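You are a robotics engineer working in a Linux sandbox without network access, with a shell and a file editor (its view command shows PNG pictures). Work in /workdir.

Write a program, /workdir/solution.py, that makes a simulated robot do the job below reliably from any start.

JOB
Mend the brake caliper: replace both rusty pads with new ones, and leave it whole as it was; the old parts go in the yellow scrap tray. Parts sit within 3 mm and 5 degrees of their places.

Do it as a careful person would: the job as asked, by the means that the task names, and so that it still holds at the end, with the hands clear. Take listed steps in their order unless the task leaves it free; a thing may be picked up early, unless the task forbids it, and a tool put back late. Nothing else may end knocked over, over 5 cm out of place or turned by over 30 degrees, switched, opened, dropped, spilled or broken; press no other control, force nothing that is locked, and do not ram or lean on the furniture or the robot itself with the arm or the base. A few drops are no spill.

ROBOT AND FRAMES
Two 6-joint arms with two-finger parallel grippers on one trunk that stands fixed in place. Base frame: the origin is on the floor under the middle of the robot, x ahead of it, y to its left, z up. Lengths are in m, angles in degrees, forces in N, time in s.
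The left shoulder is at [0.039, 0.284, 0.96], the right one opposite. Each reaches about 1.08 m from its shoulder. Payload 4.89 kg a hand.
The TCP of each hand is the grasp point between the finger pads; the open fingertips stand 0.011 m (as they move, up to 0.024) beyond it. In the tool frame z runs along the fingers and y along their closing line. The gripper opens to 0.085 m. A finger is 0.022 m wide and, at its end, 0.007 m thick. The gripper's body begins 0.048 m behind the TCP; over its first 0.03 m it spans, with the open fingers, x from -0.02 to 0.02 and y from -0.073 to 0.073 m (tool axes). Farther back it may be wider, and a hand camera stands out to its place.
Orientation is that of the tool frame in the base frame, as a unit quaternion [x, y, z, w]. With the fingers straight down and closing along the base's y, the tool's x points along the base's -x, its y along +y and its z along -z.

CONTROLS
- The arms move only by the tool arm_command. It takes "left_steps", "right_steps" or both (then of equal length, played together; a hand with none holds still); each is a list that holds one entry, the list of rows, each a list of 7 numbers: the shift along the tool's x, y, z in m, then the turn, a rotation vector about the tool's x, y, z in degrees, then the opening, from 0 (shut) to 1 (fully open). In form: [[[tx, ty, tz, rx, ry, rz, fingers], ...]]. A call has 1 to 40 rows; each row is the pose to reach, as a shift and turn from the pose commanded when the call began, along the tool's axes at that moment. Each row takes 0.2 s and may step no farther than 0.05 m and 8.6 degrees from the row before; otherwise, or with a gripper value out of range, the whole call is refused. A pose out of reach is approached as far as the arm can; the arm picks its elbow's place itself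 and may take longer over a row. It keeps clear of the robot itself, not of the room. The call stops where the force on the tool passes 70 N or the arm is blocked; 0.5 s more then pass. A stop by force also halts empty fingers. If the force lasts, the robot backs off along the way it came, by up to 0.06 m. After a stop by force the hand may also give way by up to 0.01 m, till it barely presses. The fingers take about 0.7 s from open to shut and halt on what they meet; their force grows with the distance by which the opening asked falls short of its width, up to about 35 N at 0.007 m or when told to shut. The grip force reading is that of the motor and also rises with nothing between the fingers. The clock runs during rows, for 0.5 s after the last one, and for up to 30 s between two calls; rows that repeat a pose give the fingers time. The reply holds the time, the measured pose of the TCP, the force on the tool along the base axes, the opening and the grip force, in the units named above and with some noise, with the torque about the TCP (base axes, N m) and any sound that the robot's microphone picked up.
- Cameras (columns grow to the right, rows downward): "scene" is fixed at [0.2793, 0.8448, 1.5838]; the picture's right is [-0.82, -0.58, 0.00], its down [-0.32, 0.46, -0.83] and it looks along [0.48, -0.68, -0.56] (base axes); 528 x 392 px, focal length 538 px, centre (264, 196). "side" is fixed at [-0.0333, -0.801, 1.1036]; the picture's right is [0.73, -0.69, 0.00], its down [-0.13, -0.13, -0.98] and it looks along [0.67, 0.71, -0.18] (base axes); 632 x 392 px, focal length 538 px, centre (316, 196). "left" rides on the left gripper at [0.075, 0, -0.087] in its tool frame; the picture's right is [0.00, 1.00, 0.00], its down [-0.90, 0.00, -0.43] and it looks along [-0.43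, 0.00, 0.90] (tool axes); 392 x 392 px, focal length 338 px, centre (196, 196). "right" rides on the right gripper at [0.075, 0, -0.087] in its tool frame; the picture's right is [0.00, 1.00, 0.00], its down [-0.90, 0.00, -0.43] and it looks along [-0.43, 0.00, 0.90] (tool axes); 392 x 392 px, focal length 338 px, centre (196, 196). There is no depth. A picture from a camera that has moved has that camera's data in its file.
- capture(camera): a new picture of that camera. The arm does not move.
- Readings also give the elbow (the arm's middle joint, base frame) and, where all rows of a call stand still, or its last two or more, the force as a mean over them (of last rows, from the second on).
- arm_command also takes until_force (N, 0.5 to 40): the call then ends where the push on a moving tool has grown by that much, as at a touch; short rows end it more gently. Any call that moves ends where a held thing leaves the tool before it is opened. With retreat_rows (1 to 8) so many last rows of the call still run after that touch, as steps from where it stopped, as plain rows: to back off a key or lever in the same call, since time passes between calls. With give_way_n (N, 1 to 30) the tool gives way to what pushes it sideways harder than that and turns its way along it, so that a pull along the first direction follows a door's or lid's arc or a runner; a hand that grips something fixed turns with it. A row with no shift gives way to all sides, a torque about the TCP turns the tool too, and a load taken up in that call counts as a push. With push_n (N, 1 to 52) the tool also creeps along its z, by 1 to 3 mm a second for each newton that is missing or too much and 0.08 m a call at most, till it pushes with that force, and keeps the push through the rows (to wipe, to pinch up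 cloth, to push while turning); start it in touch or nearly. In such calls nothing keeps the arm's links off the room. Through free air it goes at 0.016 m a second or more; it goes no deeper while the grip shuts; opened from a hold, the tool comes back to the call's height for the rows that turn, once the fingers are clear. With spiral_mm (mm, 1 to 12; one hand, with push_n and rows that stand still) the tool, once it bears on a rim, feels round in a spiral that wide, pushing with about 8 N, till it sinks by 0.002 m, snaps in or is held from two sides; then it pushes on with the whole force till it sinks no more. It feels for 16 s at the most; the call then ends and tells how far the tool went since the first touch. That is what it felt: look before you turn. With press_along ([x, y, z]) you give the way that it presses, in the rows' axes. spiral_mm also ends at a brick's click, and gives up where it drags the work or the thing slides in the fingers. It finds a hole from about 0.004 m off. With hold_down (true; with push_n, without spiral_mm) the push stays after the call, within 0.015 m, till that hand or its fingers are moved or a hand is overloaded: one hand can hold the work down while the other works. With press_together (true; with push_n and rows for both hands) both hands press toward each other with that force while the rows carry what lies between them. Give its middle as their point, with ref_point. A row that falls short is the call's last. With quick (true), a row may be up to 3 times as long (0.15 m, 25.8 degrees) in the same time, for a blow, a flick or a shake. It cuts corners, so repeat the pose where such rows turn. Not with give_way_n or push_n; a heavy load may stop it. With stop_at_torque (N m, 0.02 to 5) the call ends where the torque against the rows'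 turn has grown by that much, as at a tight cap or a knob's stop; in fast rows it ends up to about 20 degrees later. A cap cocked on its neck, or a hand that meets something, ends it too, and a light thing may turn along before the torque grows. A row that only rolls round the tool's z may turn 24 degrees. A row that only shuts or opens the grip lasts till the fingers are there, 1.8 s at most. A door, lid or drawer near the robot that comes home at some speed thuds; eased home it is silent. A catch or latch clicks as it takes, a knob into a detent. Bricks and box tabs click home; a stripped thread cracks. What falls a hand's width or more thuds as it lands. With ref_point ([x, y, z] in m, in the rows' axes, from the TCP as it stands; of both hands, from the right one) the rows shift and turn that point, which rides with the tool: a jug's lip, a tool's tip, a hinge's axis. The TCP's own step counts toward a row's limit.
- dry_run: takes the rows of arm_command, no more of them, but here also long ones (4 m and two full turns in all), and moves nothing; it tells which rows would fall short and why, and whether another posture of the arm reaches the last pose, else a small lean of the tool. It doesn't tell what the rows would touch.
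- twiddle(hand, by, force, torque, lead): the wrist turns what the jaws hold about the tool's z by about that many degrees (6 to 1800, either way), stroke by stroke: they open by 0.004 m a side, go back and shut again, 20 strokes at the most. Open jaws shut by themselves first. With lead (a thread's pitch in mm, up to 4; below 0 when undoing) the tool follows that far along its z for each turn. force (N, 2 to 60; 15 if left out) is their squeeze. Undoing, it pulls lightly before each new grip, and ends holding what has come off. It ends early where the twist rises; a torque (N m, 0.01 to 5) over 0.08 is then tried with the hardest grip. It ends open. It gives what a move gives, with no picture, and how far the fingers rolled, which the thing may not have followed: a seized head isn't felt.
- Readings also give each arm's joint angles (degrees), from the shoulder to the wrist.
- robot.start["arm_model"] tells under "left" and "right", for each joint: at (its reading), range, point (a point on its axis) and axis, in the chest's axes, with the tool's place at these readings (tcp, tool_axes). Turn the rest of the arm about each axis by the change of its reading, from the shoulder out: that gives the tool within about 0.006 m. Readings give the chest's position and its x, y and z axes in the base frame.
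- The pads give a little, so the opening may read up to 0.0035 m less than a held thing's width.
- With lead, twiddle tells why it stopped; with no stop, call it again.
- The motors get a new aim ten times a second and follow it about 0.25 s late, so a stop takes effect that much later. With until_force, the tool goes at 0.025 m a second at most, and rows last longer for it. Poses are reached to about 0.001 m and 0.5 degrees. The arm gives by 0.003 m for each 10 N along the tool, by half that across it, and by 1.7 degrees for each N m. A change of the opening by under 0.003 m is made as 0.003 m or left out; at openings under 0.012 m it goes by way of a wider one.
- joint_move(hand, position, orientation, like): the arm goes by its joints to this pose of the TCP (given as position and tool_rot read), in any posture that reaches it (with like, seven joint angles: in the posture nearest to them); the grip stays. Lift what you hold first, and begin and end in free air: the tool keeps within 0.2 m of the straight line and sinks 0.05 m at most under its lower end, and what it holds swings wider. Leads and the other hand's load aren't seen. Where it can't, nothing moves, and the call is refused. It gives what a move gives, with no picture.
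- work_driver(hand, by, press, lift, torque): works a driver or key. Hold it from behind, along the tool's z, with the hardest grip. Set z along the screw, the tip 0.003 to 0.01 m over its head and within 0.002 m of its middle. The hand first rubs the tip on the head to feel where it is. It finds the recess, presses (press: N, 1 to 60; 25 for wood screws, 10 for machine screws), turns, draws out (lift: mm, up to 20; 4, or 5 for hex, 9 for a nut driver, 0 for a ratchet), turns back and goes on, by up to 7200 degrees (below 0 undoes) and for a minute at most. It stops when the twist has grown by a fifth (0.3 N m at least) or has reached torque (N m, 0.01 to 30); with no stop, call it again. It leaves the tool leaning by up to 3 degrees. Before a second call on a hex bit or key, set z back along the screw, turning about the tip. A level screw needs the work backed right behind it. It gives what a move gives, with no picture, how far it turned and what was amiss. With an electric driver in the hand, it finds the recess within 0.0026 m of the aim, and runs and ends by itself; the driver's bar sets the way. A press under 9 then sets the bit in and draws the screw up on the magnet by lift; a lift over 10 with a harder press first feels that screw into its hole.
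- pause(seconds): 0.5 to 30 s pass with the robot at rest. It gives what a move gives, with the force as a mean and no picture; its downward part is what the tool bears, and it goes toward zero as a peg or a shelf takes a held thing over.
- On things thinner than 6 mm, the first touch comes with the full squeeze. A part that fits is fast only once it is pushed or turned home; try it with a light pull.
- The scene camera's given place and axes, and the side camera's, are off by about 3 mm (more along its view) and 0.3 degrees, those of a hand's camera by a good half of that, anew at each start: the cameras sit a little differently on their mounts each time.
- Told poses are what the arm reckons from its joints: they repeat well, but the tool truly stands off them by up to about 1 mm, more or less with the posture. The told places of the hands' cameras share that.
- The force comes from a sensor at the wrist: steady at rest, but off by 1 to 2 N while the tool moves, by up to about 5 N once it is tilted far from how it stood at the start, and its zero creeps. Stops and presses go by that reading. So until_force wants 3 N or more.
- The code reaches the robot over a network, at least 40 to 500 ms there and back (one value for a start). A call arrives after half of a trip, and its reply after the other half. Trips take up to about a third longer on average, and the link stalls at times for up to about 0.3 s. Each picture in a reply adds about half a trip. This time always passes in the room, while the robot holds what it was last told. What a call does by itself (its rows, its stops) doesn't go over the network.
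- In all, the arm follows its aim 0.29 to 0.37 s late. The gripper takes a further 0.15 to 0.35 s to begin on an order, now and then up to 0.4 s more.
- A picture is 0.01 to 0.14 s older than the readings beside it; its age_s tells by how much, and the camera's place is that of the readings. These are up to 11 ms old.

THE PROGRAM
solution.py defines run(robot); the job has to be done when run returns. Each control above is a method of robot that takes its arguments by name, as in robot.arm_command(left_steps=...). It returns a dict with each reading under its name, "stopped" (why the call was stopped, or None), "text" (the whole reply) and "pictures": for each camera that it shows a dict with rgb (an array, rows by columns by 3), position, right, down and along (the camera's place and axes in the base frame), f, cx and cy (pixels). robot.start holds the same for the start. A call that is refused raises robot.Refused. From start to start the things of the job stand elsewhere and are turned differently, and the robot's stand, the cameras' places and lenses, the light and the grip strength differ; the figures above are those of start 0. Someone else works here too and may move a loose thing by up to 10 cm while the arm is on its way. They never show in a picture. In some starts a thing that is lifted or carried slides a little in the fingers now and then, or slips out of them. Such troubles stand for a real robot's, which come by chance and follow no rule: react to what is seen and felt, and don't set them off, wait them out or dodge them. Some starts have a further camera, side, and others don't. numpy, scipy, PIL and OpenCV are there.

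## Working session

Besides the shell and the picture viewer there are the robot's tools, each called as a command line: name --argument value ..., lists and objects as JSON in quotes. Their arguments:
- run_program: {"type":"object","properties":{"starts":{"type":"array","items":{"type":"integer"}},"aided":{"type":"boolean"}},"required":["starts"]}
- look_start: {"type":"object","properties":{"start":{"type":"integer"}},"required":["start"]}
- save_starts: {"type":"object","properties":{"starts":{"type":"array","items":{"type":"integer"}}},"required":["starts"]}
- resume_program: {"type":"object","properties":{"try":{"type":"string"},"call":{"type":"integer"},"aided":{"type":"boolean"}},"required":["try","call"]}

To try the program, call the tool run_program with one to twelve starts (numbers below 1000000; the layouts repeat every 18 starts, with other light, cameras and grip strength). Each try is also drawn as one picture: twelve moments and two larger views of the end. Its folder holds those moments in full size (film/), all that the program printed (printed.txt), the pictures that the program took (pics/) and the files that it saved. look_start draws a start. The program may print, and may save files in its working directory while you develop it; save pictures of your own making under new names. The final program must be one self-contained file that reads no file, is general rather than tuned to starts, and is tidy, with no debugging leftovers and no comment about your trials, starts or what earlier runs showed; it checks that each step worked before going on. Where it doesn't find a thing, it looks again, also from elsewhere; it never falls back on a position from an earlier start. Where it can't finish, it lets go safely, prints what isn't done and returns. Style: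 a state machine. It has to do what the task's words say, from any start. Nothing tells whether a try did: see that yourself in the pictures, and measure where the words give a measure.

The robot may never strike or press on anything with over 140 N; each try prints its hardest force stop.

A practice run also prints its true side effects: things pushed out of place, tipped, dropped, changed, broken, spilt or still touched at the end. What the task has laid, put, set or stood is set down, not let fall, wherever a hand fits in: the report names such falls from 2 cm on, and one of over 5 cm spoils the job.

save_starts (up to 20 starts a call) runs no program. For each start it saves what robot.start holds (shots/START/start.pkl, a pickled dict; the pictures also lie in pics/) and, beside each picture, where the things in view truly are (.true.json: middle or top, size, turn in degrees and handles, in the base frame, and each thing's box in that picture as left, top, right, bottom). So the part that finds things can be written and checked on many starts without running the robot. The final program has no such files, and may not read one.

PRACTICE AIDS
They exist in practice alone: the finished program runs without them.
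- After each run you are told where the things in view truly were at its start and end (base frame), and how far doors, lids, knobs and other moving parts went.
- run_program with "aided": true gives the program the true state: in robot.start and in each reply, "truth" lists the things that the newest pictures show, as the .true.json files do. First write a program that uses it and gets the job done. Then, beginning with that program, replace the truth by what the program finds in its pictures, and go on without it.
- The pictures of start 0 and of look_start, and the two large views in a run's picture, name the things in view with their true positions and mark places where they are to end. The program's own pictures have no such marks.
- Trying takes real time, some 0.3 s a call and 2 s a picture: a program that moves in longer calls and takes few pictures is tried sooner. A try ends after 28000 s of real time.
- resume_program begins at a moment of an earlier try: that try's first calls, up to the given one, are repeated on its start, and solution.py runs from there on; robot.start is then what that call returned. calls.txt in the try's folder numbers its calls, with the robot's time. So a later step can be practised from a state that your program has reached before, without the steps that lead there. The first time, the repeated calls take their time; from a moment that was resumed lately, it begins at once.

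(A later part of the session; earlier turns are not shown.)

View /workdir/dev/v.png

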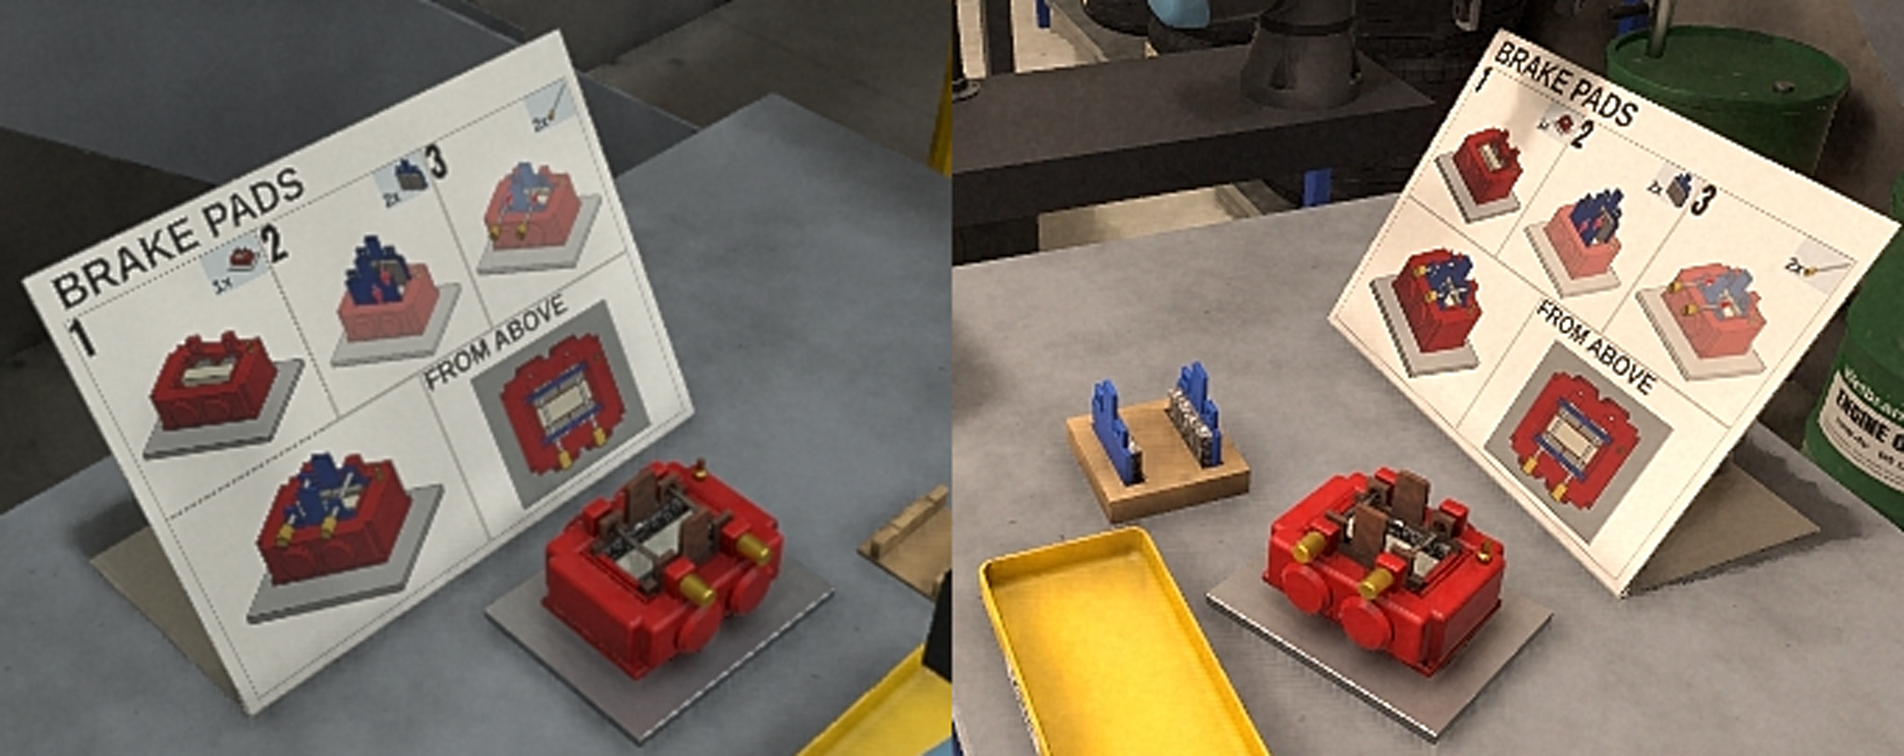

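View /workdir/dev/sheet_side0.png

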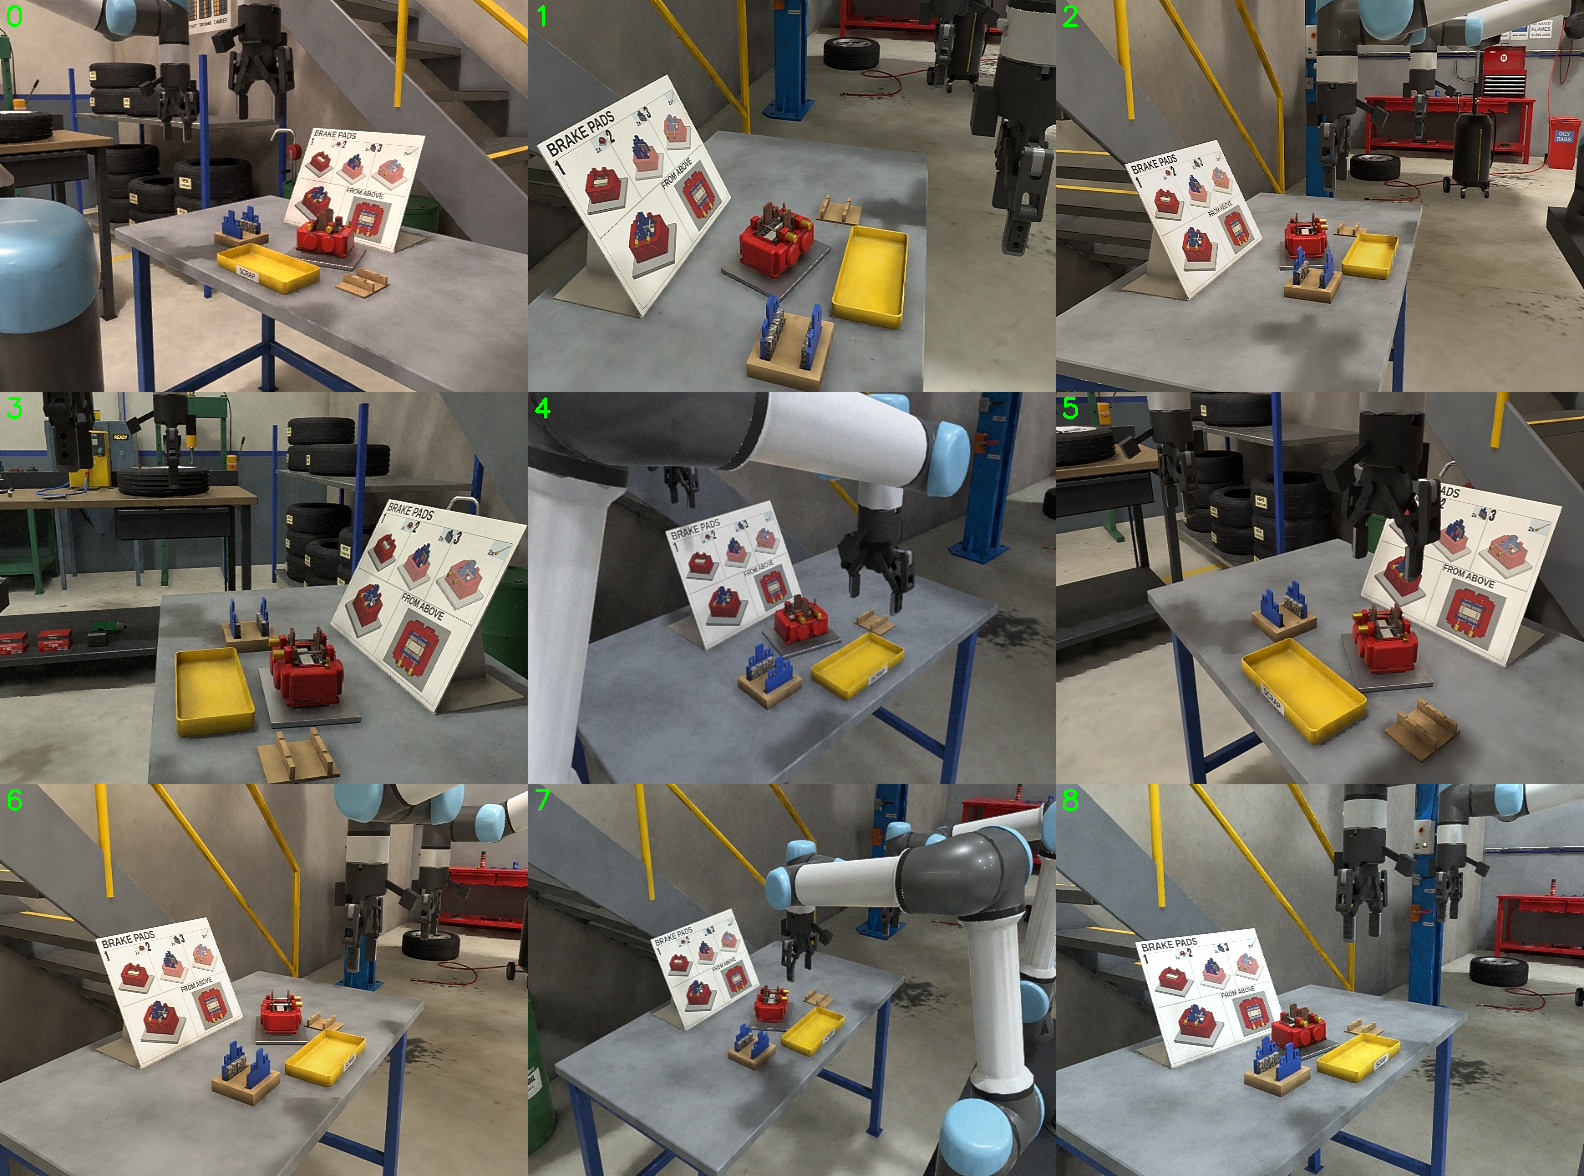

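```bash
cd /workdir; cat > dev/lib0.py <<'E'
import numpy as np, time, pickle
from scipy.spatial.transform import Rotation as Rot
def unit(v): v=np.asarray(v,float); return v/np.linalg.norm(v)
def rz(d): return Rot.from_euler('z',d,degrees=True).as_matrix()
def rot(ax,d): return Rot.from_rotvec(unit(ax)*np.radians(d)).as_matrix()
DOWN=np.diag([-1.,1.,-1.])
def tool(yaw,tilt=0,roll=0,spin=0):
    return rz(yaw)@rot([1,0,0],roll)@rot([0,1,0],-tilt)@DOWN@rz(spin)
CAMP=np.array([0.075,0,-0.087])
def stretch(hand,p,R):
    B=np.array([0.06,0.42 if hand=='left' else -0.42,0.96]); s=-1 if hand=='left' else 1
    W=np.asarray(p)-0.242*R[:,2]-B
    r=np.hypot(W[0],W[1]); a=np.arctan2(W[1],W[0])-s*np.arcsin(0.134/r)
    u=np.array([np.cos(a),np.sin(a),0]); n=np.array([-u[1],u[0],0])
    a5=unit(np.cross(R[:,2],n))
    if a5@u<0 and R[2,2]<0: a5=-a5
    W1=W-0.1*a5
    return np.hypot(W1@u,W1[2])
class Arm:
    def __init__(s,robot,hand):
        s.r=robot; s.h=hand; s.last=robot.start; s.g=min(1,s.last[hand+'_finger_gap']/0.085); s.sync()
    def meas(s):
        return np.array(s.last[s.h+'_position']),Rot.from_quat(s.last[s.h+'_tool_rot']).as_matrix()
    def sync(s): s.p,s.R=s.meas()
    def rows(s,poses,**kw):
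        rows=[list(s.R.T@(p-s.p))+list(Rot.from_matrix(s.R.T@R).as_rotvec(degrees=True))+[g] for p,R,g in poses]
        rows=[[float(x) for x in r] for r in rows]
        s.last=s.r.arm_command(**{s.h+'_steps':[rows]},**kw)
        s.p,s.R,s.g=poses[-1]
        if s.last['stopped']: s.sync()
        return s.last
    def move(s,p=None,R=None,g=None,step=0.03,dstep=6,hold=0,**kw):
        p=s.p if p is None else np.asarray(p,float); R=s.R if R is None else R; g=s.g if g is None else g
        rv=Rot.from_matrix(s.R.T@R).as_rotvec()
        n=int(max(1,np.ceil(np.linalg.norm(p-s.p)/step),np.ceil(np.degrees(np.linalg.norm(rv))/dstep)))
        P=[(s.p+(p-s.p)*k/n,s.R@Rot.from_rotvec(rv*k/n).as_matrix(),g) for k in range(1,n+1)]+[(p,R,g)]*hold
        for i in range(0,len(P),40):
            o=s.rows(P[i:i+40],**kw)
            if o['stopped']: break
        return o
    def show(s,tag=''):
        p,R=s.meas(); L=s.last; h=s.h
        print(tag,'t',L['time_s'],'p',p,'err mm',np.round((p-s.p)*1e3,2),'deg',np.round(Rot.from_matrix(R@s.R.T).as_rotvec(degrees=True),2),'F',L[h+'_wrist_force'],'M',L[h+'_moment'],'gap',L[h+'_finger_gap'],L[h+'_grasp_force'],'q',L[h+'_joint angles'],'stop',L['stopped'],list(L.get('pictures',{})))
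    def view(s,target,R,dist):
        al=R@unit([-0.4334,0,0.9012])
        return np.asarray(target)-al*dist-R@CAMP
def things(o,name): return [t for t in o['truth'] if t['name']==name] if isinstance(o['truth'],list) else [t for t in o['truth']['things'] if t['name']==name]
E
cat > dev/reach.py <<'E'
exec(open('dev/lib0.py').read())
import json,glob
s=pickle.load(open('shots/0/start.pkl','rb'))
print(stretch('right',s['right_position'],tool(0)),np.linalg.norm(np.array([0.447,-0.3439,0.3587])-[0.06,-0.42,0]))
for i in range(18):
    T=json.load(open(f'shots/{i}/pics/000_scene.true.json'))['things']
    c=[t for t in T if t['name']=='red caliper'][0]; yaw=c['yaw']+90
    d=rz(yaw)[:,0]; p=np.array(c['centre'])+d*0.0225; p[2]=0.84
    out=[]
    for h in('left','right'):
        e=[round(stretch(h,p+[0,0,dz],tool(yaw,t)),3) for t,dz in((0,0),(15,.08),(30,.08),(45,.08))]
        f=min((round(stretch(h,p+[0,0,.08],tool(yaw,0,r)),3),r) for r in range(-45,46,5))
        out.append((h[0],[float(x) for x in e],(float(f[0]),f[1])))
    print(i,yaw,out)
E
python3 dev/reach.py
cat > dev/e1.py <<'E'
def run(robot):
    print(robot.start.get('truth'))
    A=Arm(robot,'right')
    c=things(robot.start,'red caliper')[0]; C=np.array(c['centre']); C[2]=0.81; yaw=c['yaw']+90
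    log=[]
    for dy,t,spin,dist in [(0,0,0,0.25),(0,10,0,0.19),(0,35,0,0.2),(0,55,0,0.22),(40,30,0,0.2),(-40,30,0,0.2),(0,25,90,0.19),(0,30,150,0.19)]:
        R=tool(yaw+dy,t,0,spin); p=A.view(C,R,dist)
        if t==55: p[2]+=0.04
        print(p,stretch('right',p,R))
        A.move(A.p+[0,0,max(0,0.95-A.p[2])],hold=0)
        A.move([p[0],p[1],max(p[2],0.95)],R); A.move(p,R,hold=2); A.show()
        o=robot.capture(camera='right'); print(o['text']); log.append(o)
    pickle.dump(log,open('log.pkl','wb'))
E
cat dev/lib0.py dev/e1.py > solution.py
```

```text
0.5330116758981344 0.5331284085471342
0 22.0 [('l', [0.879, 0.851, 0.815, 0.79], (0.761, -45)), ('r', [0.836, 0.785, 0.728, 0.685], (0.851, 0))]
1 -19.0 [('l', [0.927, 0.877, 0.823, 0.783], (0.903, -45)), ('r', [0.809, 0.772, 0.726, 0.695], (0.718, 45))]
2 21.0 [('l', [0.875, 0.847, 0.81, 0.784], (0.759, -45)), ('r', [0.834, 0.783, 0.726, 0.684], (0.848, 10))]
3 -4.0 [('l', [0.892, 0.848, 0.799, 0.764], (0.822, -45)), ('r', [0.786, 0.741, 0.689, 0.651], (0.732, 45))]
4 73.0 [('l', [0.768, 0.786, 0.789, 0.793], (0.616, -45)), ('r', [0.891, 0.854, 0.808, 0.772], (0.803, -45))]
5 -30.0 [('l', [0.942, 0.891, 0.835, 0.794], (0.949, -40)), ('r', [0.796, 0.766, 0.726, 0.698], (0.685, 45))]
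6 33.0 [('l', [0.943, 0.931, 0.908, 0.892], (0.803, -45)), ('r', [0.799, 0.751, 0.695, 0.652], (0.766, -45))]
7 29.0 [('l', [0.888, 0.869, 0.839, 0.818], (0.758, -45)), ('r', [0.822, 0.771, 0.714, 0.671], (0.817, -45))]
8 -13.0 [('l', [0.908, 0.86, 0.807, 0.769], (0.867, -45)), ('r', [0.81, 0.77, 0.722, 0.688], (0.73, 45))]
9 -7.0 [('l', [0.907, 0.861, 0.809, 0.773], (0.852, -45)), ('r', [0.826, 0.783, 0.733, 0.697], (0.761, 45))]
10 5.0 [('l', [0.984, 0.946, 0.903, 0.873], (0.89, -45)), ('r', [0.831, 0.781, 0.725, 0.684], (0.823, 45))]
11 10.0 [('l', [0.85, 0.813, 0.768, 0.737], (0.758, -45)), ('r', [0.828, 0.779, 0.724, 0.684], (0.801, 45))]
12 -8.0 [('l', [0.909, 0.863, 0.812, 0.775], (0.854, -45)), ('r', [0.813, 0.77, 0.72, 0.684], (0.747, 45))]
13 117.0 [('l', [0.757, 0.824, 0.873, 0.921], (0.663, -45)), ('r', [0.866, 0.874, 0.869, 0.867], (0.717, -45))]
14 -8.0 [('l', [0.955, 0.909, 0.858, 0.822], (0.895, -45)), ('r', [0.825, 0.78, 0.729, 0.692], (0.768, 45))]
15 29.0 [('l', [0.922, 0.905, 0.878, 0.858], (0.789, -45)), ('r', [0.807, 0.757, 0.7, 0.657], (0.791, -45))]
16 -1.0 [('l', [0.931, 0.888, 0.84, 0.806], (0.858, -45)), ('r', [0.835, 0.788, 0.734, 0.696], (0.791, 45))]
17 -16.0 [('l', [0.897, 0.847, 0.793, 0.753], (0.871, -45)), ('r', [0.825, 0.788, 0.742, 0.711], (0.734, 45))]
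```

run_program --starts '[0]' --aided true

```text
start 0: the program ran to its end; ended at 43 s after 32 calls; force stops 0; side effects: none; picture: runs/002_start0/film.png
truly, at the start (base frame, m): red caliper middle [0.899, -0.057, 0.784], turned -68.0 degrees; new blue pad middle [0.842, 0.19, 0.787], turned -90.0 degrees; new blue pad middle [0.778, 0.19, 0.787], turned 90.0 degrees; pad pin middle [0.883, -0.036, 0.82], turned -68.0 degrees; pad pin middle [0.902, -0.084, 0.82], turned -68.0 degrees; rusty pad middle [0.92, -0.049, 0.807], turned -68.0 degrees; rusty pad middle [0.878, -0.066, 0.807], turned 112.0 degrees; scrap top [0.703, -0.03, 0.744], turned -90.0 degrees; yellow scrap tray middle [0.703, -0.03, 0.754], turned -90.0 degrees
truly, at the end (base frame, m): red caliper middle [0.899, -0.057, 0.784], turned -68.0 degrees; new blue pad middle [0.842, 0.19, 0.787], turned -90.0 degrees; new blue pad middle [0.778, 0.19, 0.787], turned 90.0 degrees; pad pin middle [0.883, -0.036, 0.82], turned -68.0 degrees; pad pin middle [0.902, -0.084, 0.82], turned -68.0 degrees; rusty pad middle [0.92, -0.049, 0.807], turned -68.0 degrees; rusty pad middle [0.878, -0.066, 0.807], turned 112.0 degrees; scrap top [0.703, -0.03, 0.744], turned -90.0 degrees; yellow scrap tray middle [0.703, -0.03, 0.754], turned -90.0 degrees; brake pad leaflet middle [1.144, 0.035, 0.873], turned -90.0 degrees
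8]}, {'name': 'rusty pad', 'centre': [0.878, -0.066, 0.807], 'size': [0.086, 0.008, 0.082], 'yaw': 112.0, 'tilt': 0, 'foot_top_z': [0.766, 0.848]}, {'name': 'scrap', 'top': [0.703, -0.03, 0.744], 'size': [0.244, 0.119], 'yaw': -90.0}, {'name': 'yellow scrap tray', 'centre': [0.703, -0.03, 0.754], 'size': [0.25, 0.125, 0.028], 'yaw': -90.0, 'tilt': 0, 'foot_top_z': [0.74, 0.768]}]
[ 0.86807827 -0.06949319  0.94830034] 0.8042475092594148
 t 6.3 p [ 0.8682 -0.0697  0.9487] err mm [ 0.12 -0.21  0.4 ] deg [ 0.2   0.16 -0.1 ] F [-0.1, -0.2, 0.2] M [0.03, -0.01, 0.0] gap 0.0852 0.1 q [14.6, 63.8, 0.0, 19.8, 83.5, 89.8, -7.3] stop None []
taken
[ 0.8787312  -0.06518913  0.891673  ] 0.7567486551476782
 t 10.0 p [ 0.8791 -0.0651  0.8914] err mm [ 0.37  0.09 -0.27] deg [-0.08  0.05 -0.02] F [-0.7, 0.0, 0.1] M [0.0, -0.08, 0.0] gap 0.0852 0.0 q [14.5, 57.3, 0.0, 43.9, 111.1, 88.8, -7.4] stop None []
taken
[ 0.8405427  -0.08061828  0.87967851] 0.6204268319407114
 t 14.7 p [ 0.8407 -0.0807  0.8801] err mm [ 0.16 -0.08  0.42] deg [ 0.28  0.21 -0.03] F [-1.5, 0.7, 1.1] M [-0.07, -0.1, -0.07] gap 0.0852 0.0 q [12.9, 45.7, 0.0, 81.2, 161.4, 84.6, -7.3] stop None []
taken
[ 0.8036729  -0.09551465  0.89715036] 0.5404418180332959
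 t 19.2 p [ 0.8038 -0.0953  0.8968] err mm [ 0.13  0.21 -0.35] deg [ 0.05  0.05 -0.13] F [-2.9, 0.9, 0.6] M [-0.02, -0.18, -0.21] gap 0.0852 0.0 q [11.5, 44.6, 0.0, 97.2, 196.2, 81.5, -6.0] stop None []
taken
[ 0.87236433 -0.10709441  0.88490838] 0.6842842046656973
 t 24.4 p [ 0.8723 -0.1069  0.8851] err mm [-0.06  0.19  0.19] deg [-0.07 -0.19 -0.  ] F [-2.1, 0.0, 0.5] M [-0.01, -0.22, -0.11] gap 0.0852 0.0 q [5.4, 49.6, 0.0, 66.4, 133.6, 65.4, -52.8] stop None []
taken
[ 0.8450414  -0.03946779  0.88490838] 0.6931005760249594
 t 31.1 p [ 0.8448 -0.0396  0.8844] err mm [-0.24 -0.13 -0.51] deg [-0.13 -0.28  0.1 ] F [-0.8, 1.2, 0.4] M [-0.08, -0.1, -0.04] gap 0.0852 0.1 q [22.2, 51.6, 0.0, 64.3, 139.9, 109.0, 36.1] stop None []
taken
[ 0.86324369 -0.06352344  0.88633673] 0.6820898447470881
 t 37.0 p [ 0.8632 -0.0633  0.8864] err mm [-0.04  0.22  0.06] deg [ 0.03 -0.04  0.13] F [-1.6, 0.1, 0.4] M [0.03, -0.18, -0.03] gap 0.0852 0.1 q [14.2, 49.4, 0.0, 66.8, 140.9, 86.7, 82.9] stop None []
taken
[ 0.86368491 -0.0673067   0.88612477] 0.6635541985062958
 t 43.1 p [ 0.8634 -0.0671  0.8861] err mm [-0.28  0.21 -0.02] deg [ 0.14  0.09 -0.15] F [-1.7, 1.0, 0.3] M [-0.07, -0.2, -0.1] gap 0.0852 0.0 q [13.7, 48.5, 0.0, 71.4, 149.6, 85.8, 143.0] stop None []
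taken
```

```bash
cd /workdir; ls -R runs | head -60; cat runs/002_start0/calls.txt | head -20; cat > dev/mont.py <<'E'
import sys,cv2,numpy as np
def mont(files,cols,scale,out='dev/v.png',crop=None):
    ims=[]
    for f in files:
        im=cv2.imread(f) if isinstance(f,str) else f
        if crop: im=im[crop[1]:crop[3],crop[0]:crop[2]]
        im=cv2.resize(im,None,fx=scale,fy=scale,interpolation=cv2.INTER_CUBIC)
        if isinstance(f,str): cv2.putText(im,f.split('/')[-1][:-4],(4,16),0,0.55,(0,255,0),1)
        ims.append(im)
    H=max(i.shape[0] for i in ims); W=max(i.shape[1] for i in ims)
    ims=[cv2.copyMakeBorder(i,0,H-i.shape[0],0,W-i.shape[1],0) for i in ims]
    while len(ims)%cols: ims.append(np.zeros_like(ims[0]))
    cv2.imwrite(out,np.vstack([np.hstack(ims[i:i+cols]) for i in range(0,len(ims),cols)]))
if __name__=='__main__':
    mont(sys.argv[3:],int(sys.argv[1]),float(sys.argv[2]))
E
```

```text
runs:
002_start0

runs/002_start0:
calls.txt
film
film.png
log.pkl
pics
printed.txt
solution.py

runs/002_start0/film:
00_0s.png
01_5s.png
02_5s.png
03_10s.png
04_16s.png
05_23s.png
06_23s.png
07_29s.png
08_35s.png
09_41s.png
10_41s.png
11_43s.png

runs/002_start0/pics:
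000_left.json
000_left.png
000_right.json
000_right.png
000_scene.json
000_scene.png
000_side.json
000_side.png
005_right.json
005_right.png
009_right.json
009_right.png
014_right.json
014_right.png
019_right.json
019_right.png
024_right.json
024_right.png
029_right.json
029_right.png
034_right.json
034_right.png
039_right.json
039_right.png
1 1.5 s arm_command
2 5.0 s arm_command
3 6.3 s arm_command
4 6.5 s capture
5 7.4 s arm_command
6 8.5 s arm_command
7 10.0 s arm_command
8 10.1 s capture
9 11.3 s arm_command
10 13.0 s arm_command
11 14.7 s arm_command
12 14.8 s capture
13 16.2 s arm_command
14 17.7 s arm_command
15 19.2 s arm_command
16 19.3 s capture
17 20.4 s arm_command
18 22.7 s arm_command
19 24.4 s arm_command
20 24.6 s capture
```

```bash
cd /workdir; P=runs/002_start0/pics; python3 dev/mont.py 2 2.2 $P/005_right.png $P/009_right.png $P/014_right.png $P/019_right.png; cp dev/v.png dev/v1.png;  python3 dev/mont.py 2 2.2 $P/024_right.png $P/029_right.png $P/034_right.png $P/039_right.png
```

```text
(no output)
```

View /workdir/dev/v1.png

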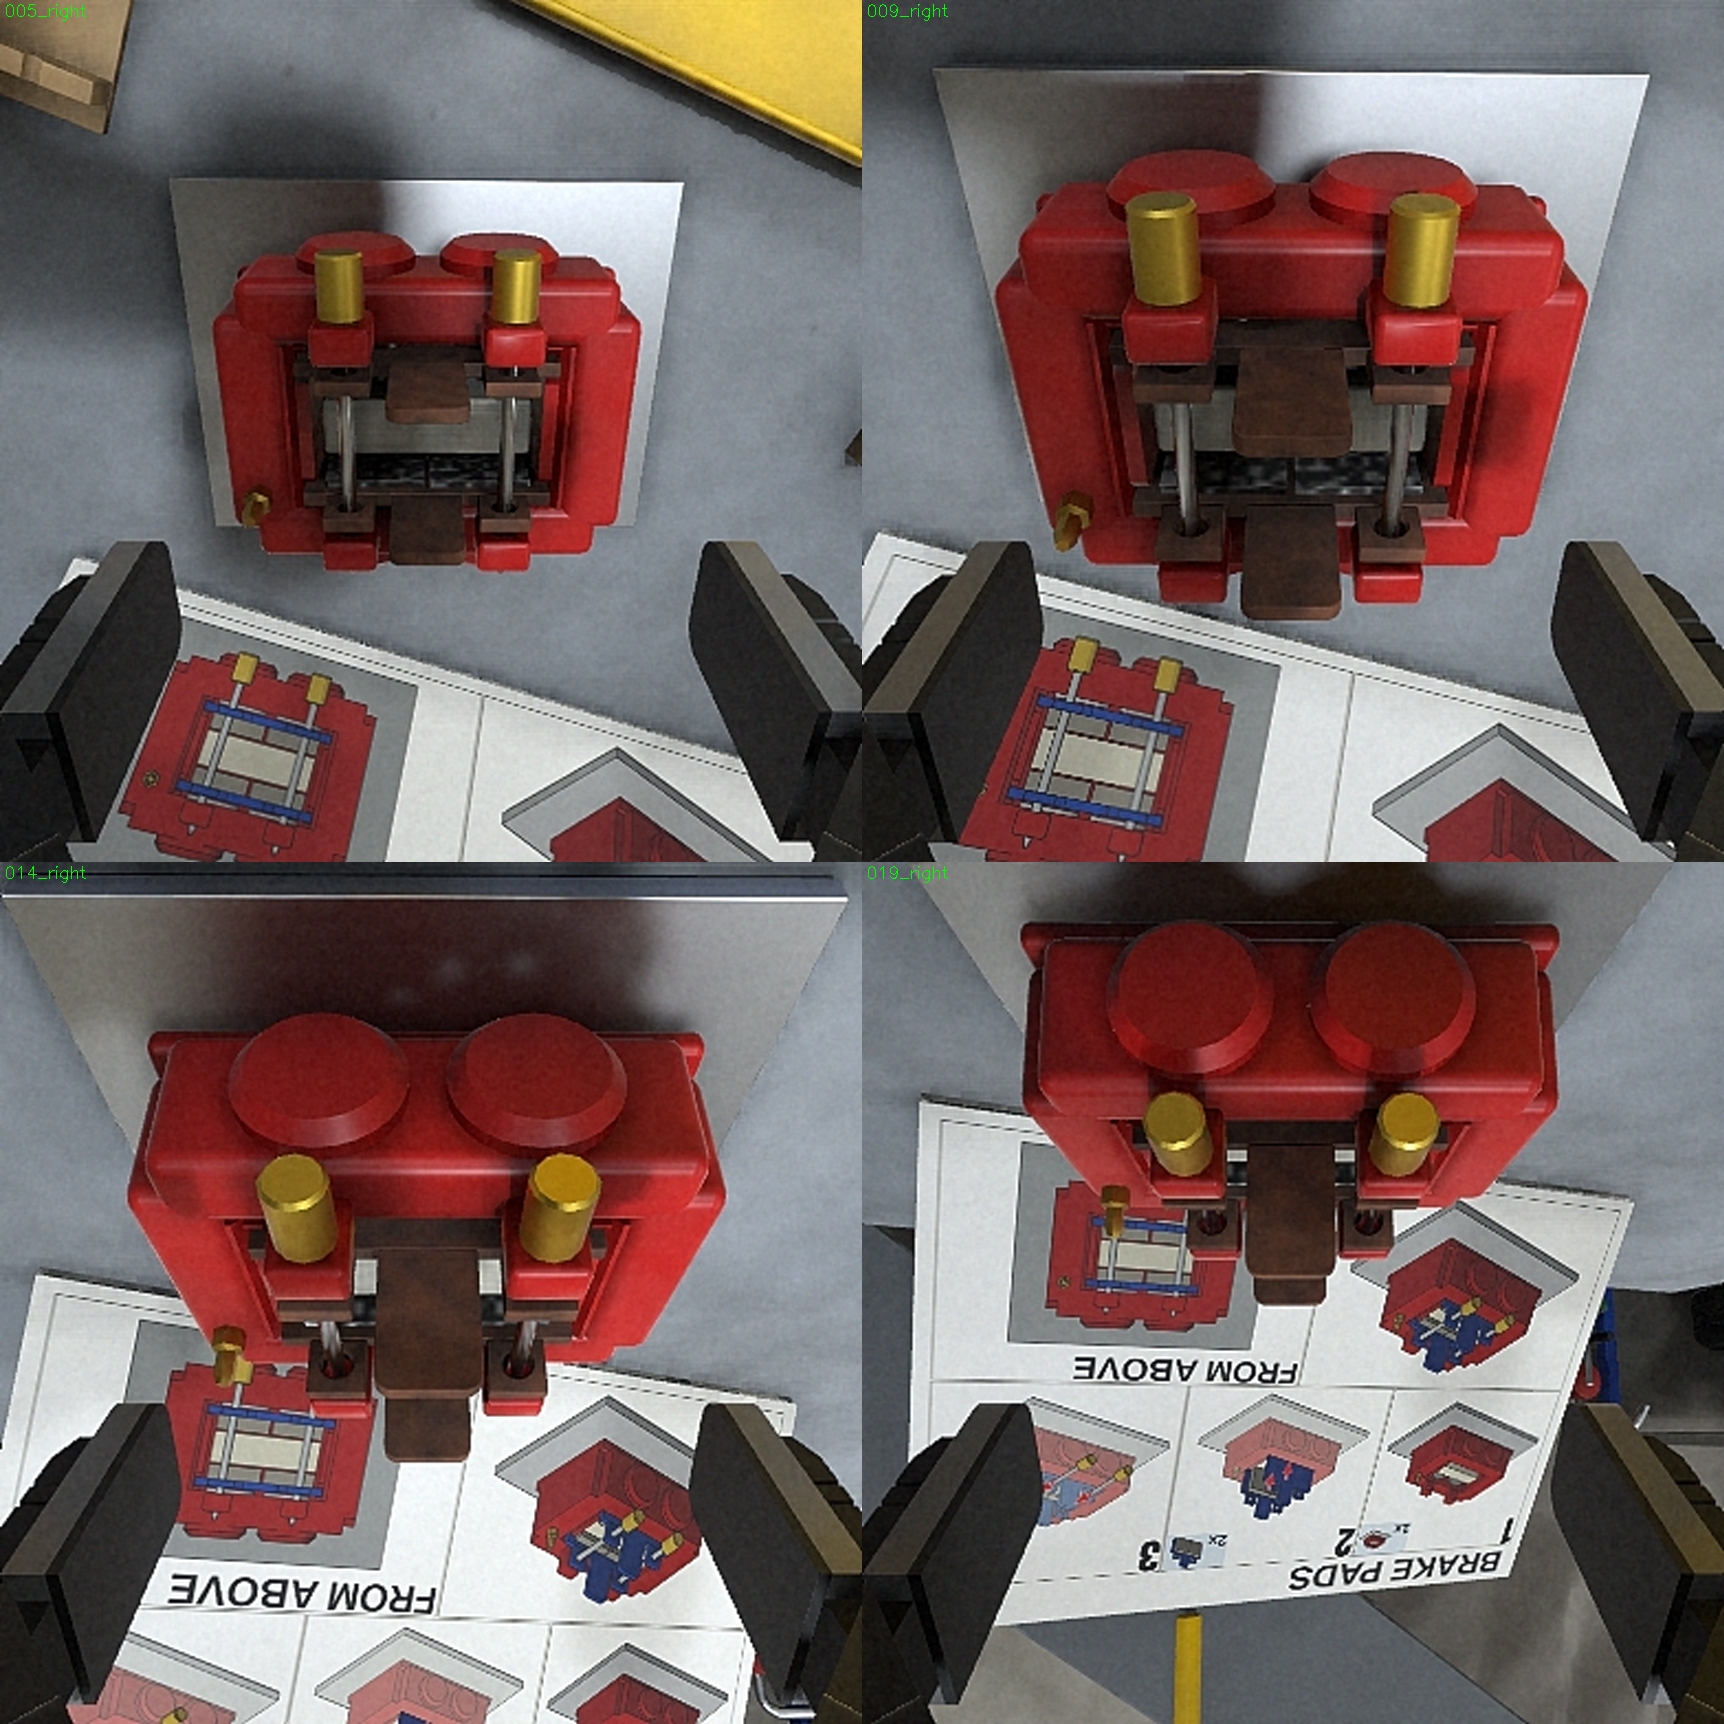

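View /workdir/dev/v.png

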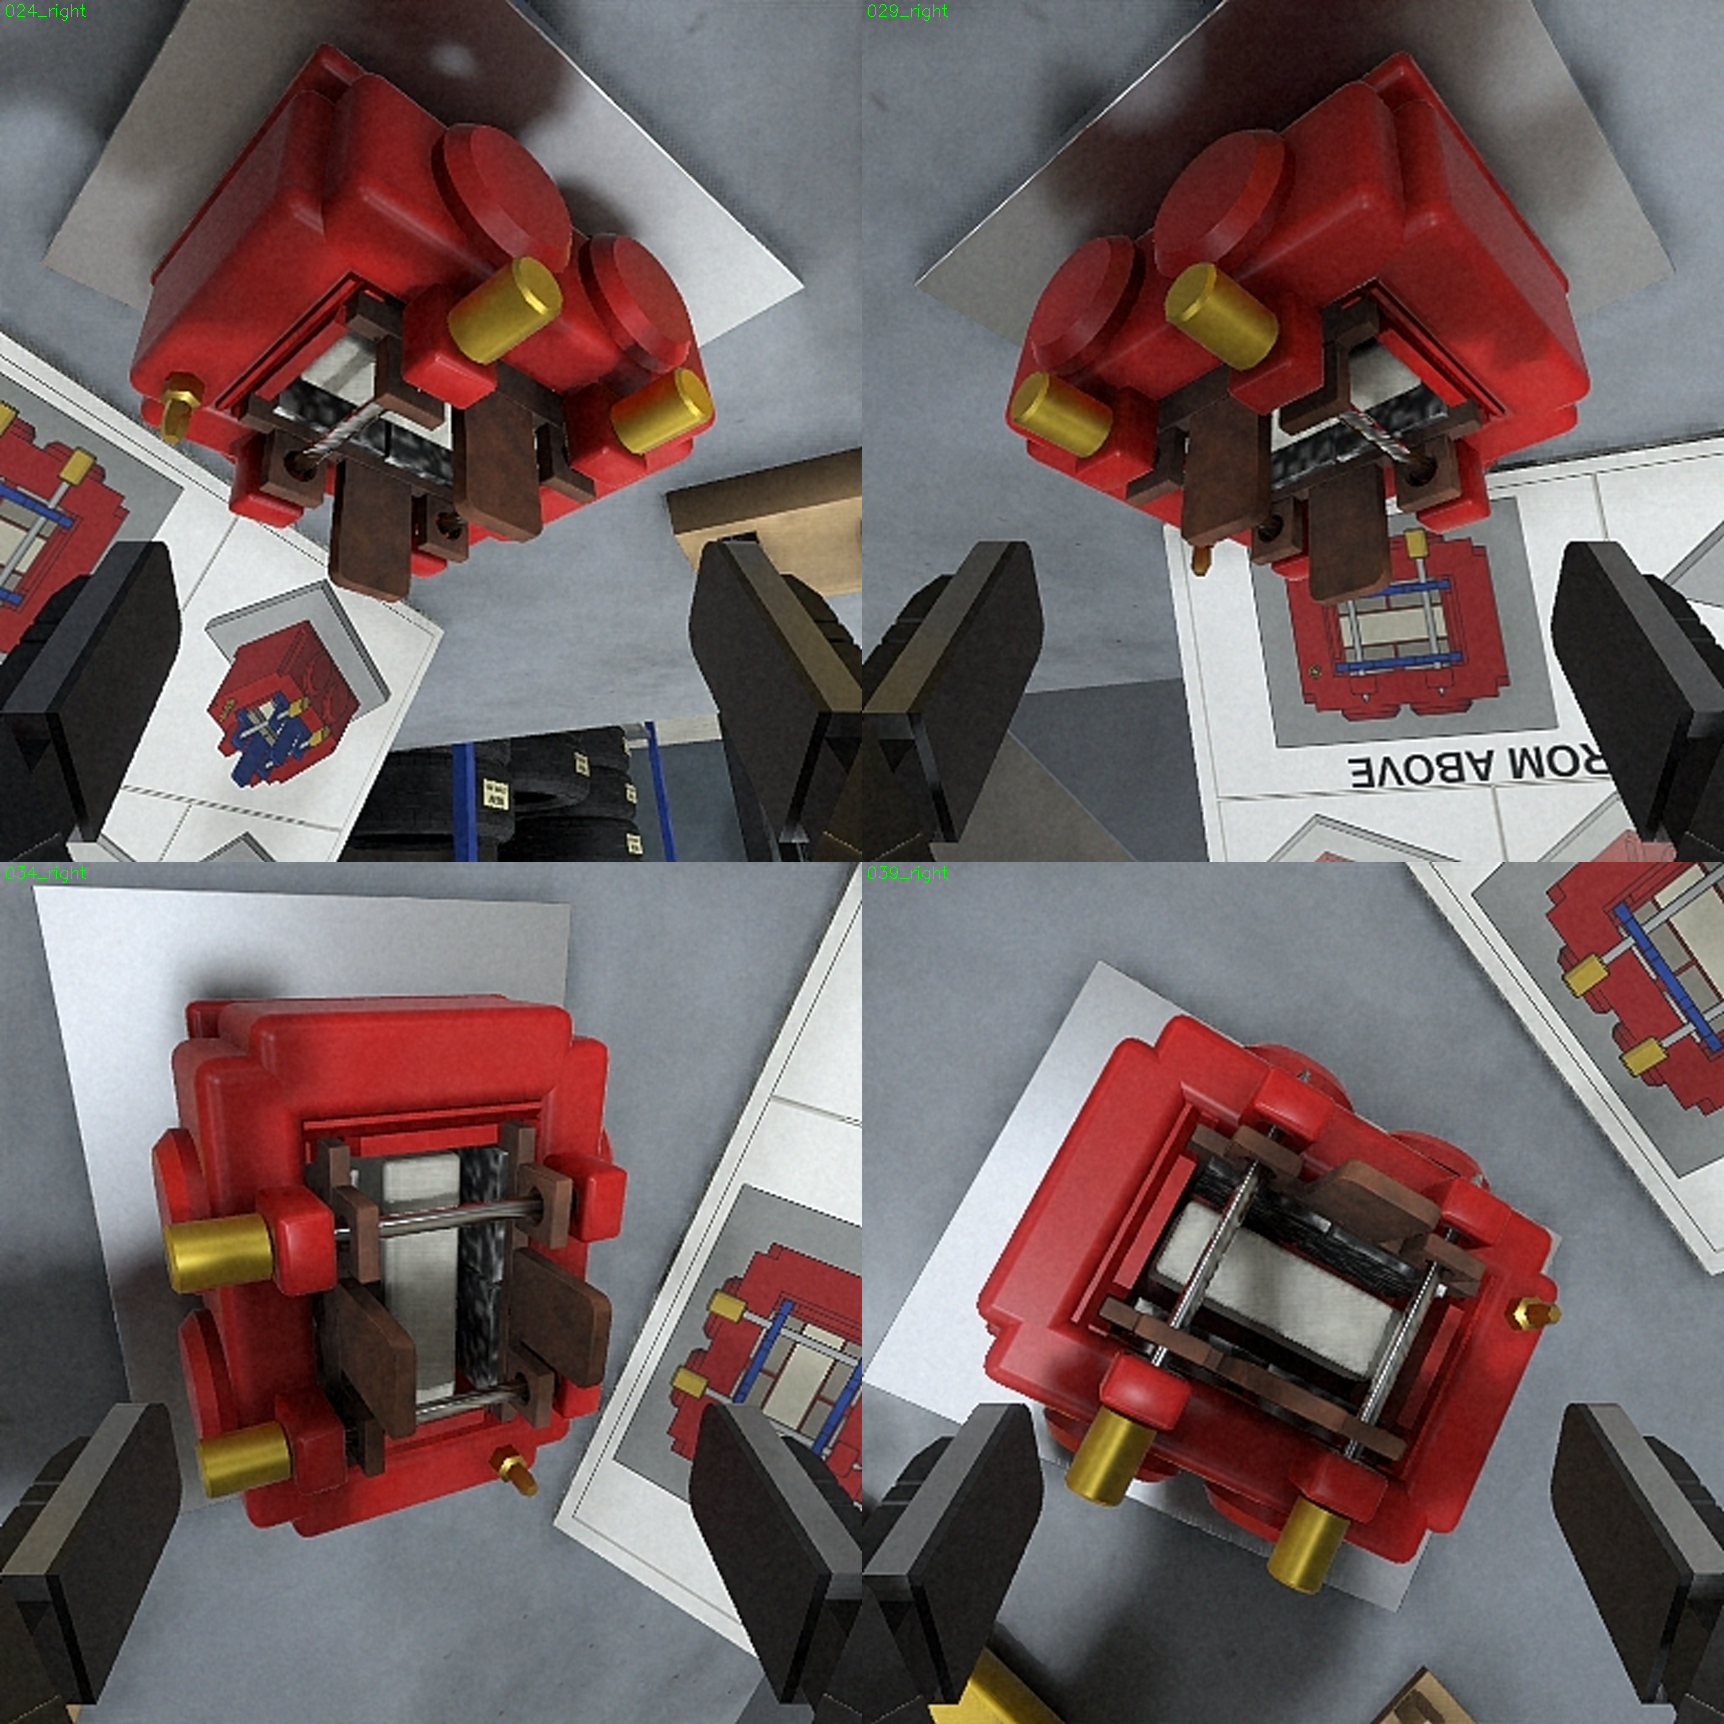

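```bash
cd /workdir; cat > dev/rect.py <<'E'
exec(open('dev/lib0.py').read())
import cv2,json,sys
sys.path.insert(0,'dev')
def load(f):
    d=json.load(open(f[:-4]+'.json')); d={k:np.array(v) if isinstance(v,list) else v for k,v in d.items()}
    d['rgb']=cv2.imread(f)[:,:,::-1].copy(); return d
def proj(p,P):
    d=np.asarray(P)-p['position']; z=d@p['along']
    return np.stack([p['cx']+p['f']*(d@p['right'])/z,p['cy']+p['f']*(d@p['down'])/z],-1)
def rect(p,O,R,axis,val,ur,vr,s=8,grid=True,gamma=0.7):
    # local mm; axis = normal; 
    ua,va={'z':(1,0),'x':(1,2),'y':(0,2)}[axis]; na='xyz'.index(axis)
    us=np.arange(ur[0],ur[1],1/s); vs=np.arange(vr[1],vr[0],-1/s)
    L=np.zeros((len(vs),len(us),3)); L[...,ua]=us[None]; L[...,va]=vs[:,None]; L[...,na]=val
    q=proj(p,O+L@R.T*1e-3).astype(np.float32)-0.5
    im=cv2.remap(np.ascontiguousarray(p['rgb'][:,:,::-1]),q[...,0],q[...,1],cv2.INTER_CUBIC)
    im=(255*(im/255.)**gamma).astype(np.uint8)
    if grid:
        ov=im.copy()
        for u in range(int(np.ceil(ur[0]/10))*10,int(ur[1]),10):
            x=int((u-ur[0])*s); cv2.line(ov,(x,0),(x,im.shape[0]),(0,255,0),1); cv2.putText(im,str(u),(x+2,12),0,0.4,(255,255,0),1); cv2.putText(ov,str(u),(x+2,12),0,0.4,(255,255,0),1)
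        for v in range(int(np.ceil(vr[0]/10))*10,int(vr[1]),10):
            y=int((vr[1]-v)*s); cv2.line(ov,(0,y),(im.shape[1],y),(0,255,0),1); cv2.putText(im,str(v),(2,y-2),0,0.4,(255,255,0),1); cv2.putText(ov,str(v),(2,y-2),0,0.4,(255,255,0),1)
        im=cv2.addWeighted(im,0.65,ov,0.35,0)
    return im
from mont import mont
E
cat > dev/t.py <<'E'
exec(open('dev/rect.py').read())
O=np.array([0.899,-0.057,0.74]); R=rz(22)
P='runs/002_start0/pics/%03d_right.png'
ims=[rect(load(P%k),O,R,'z',z,(-70,70),(-70,60),6.5) for k,z in((39,80),(39,67),(34,89),(9,89))]
mont(ims,2,1)
E
python3 dev/t.py
```

```text
(no output)
```

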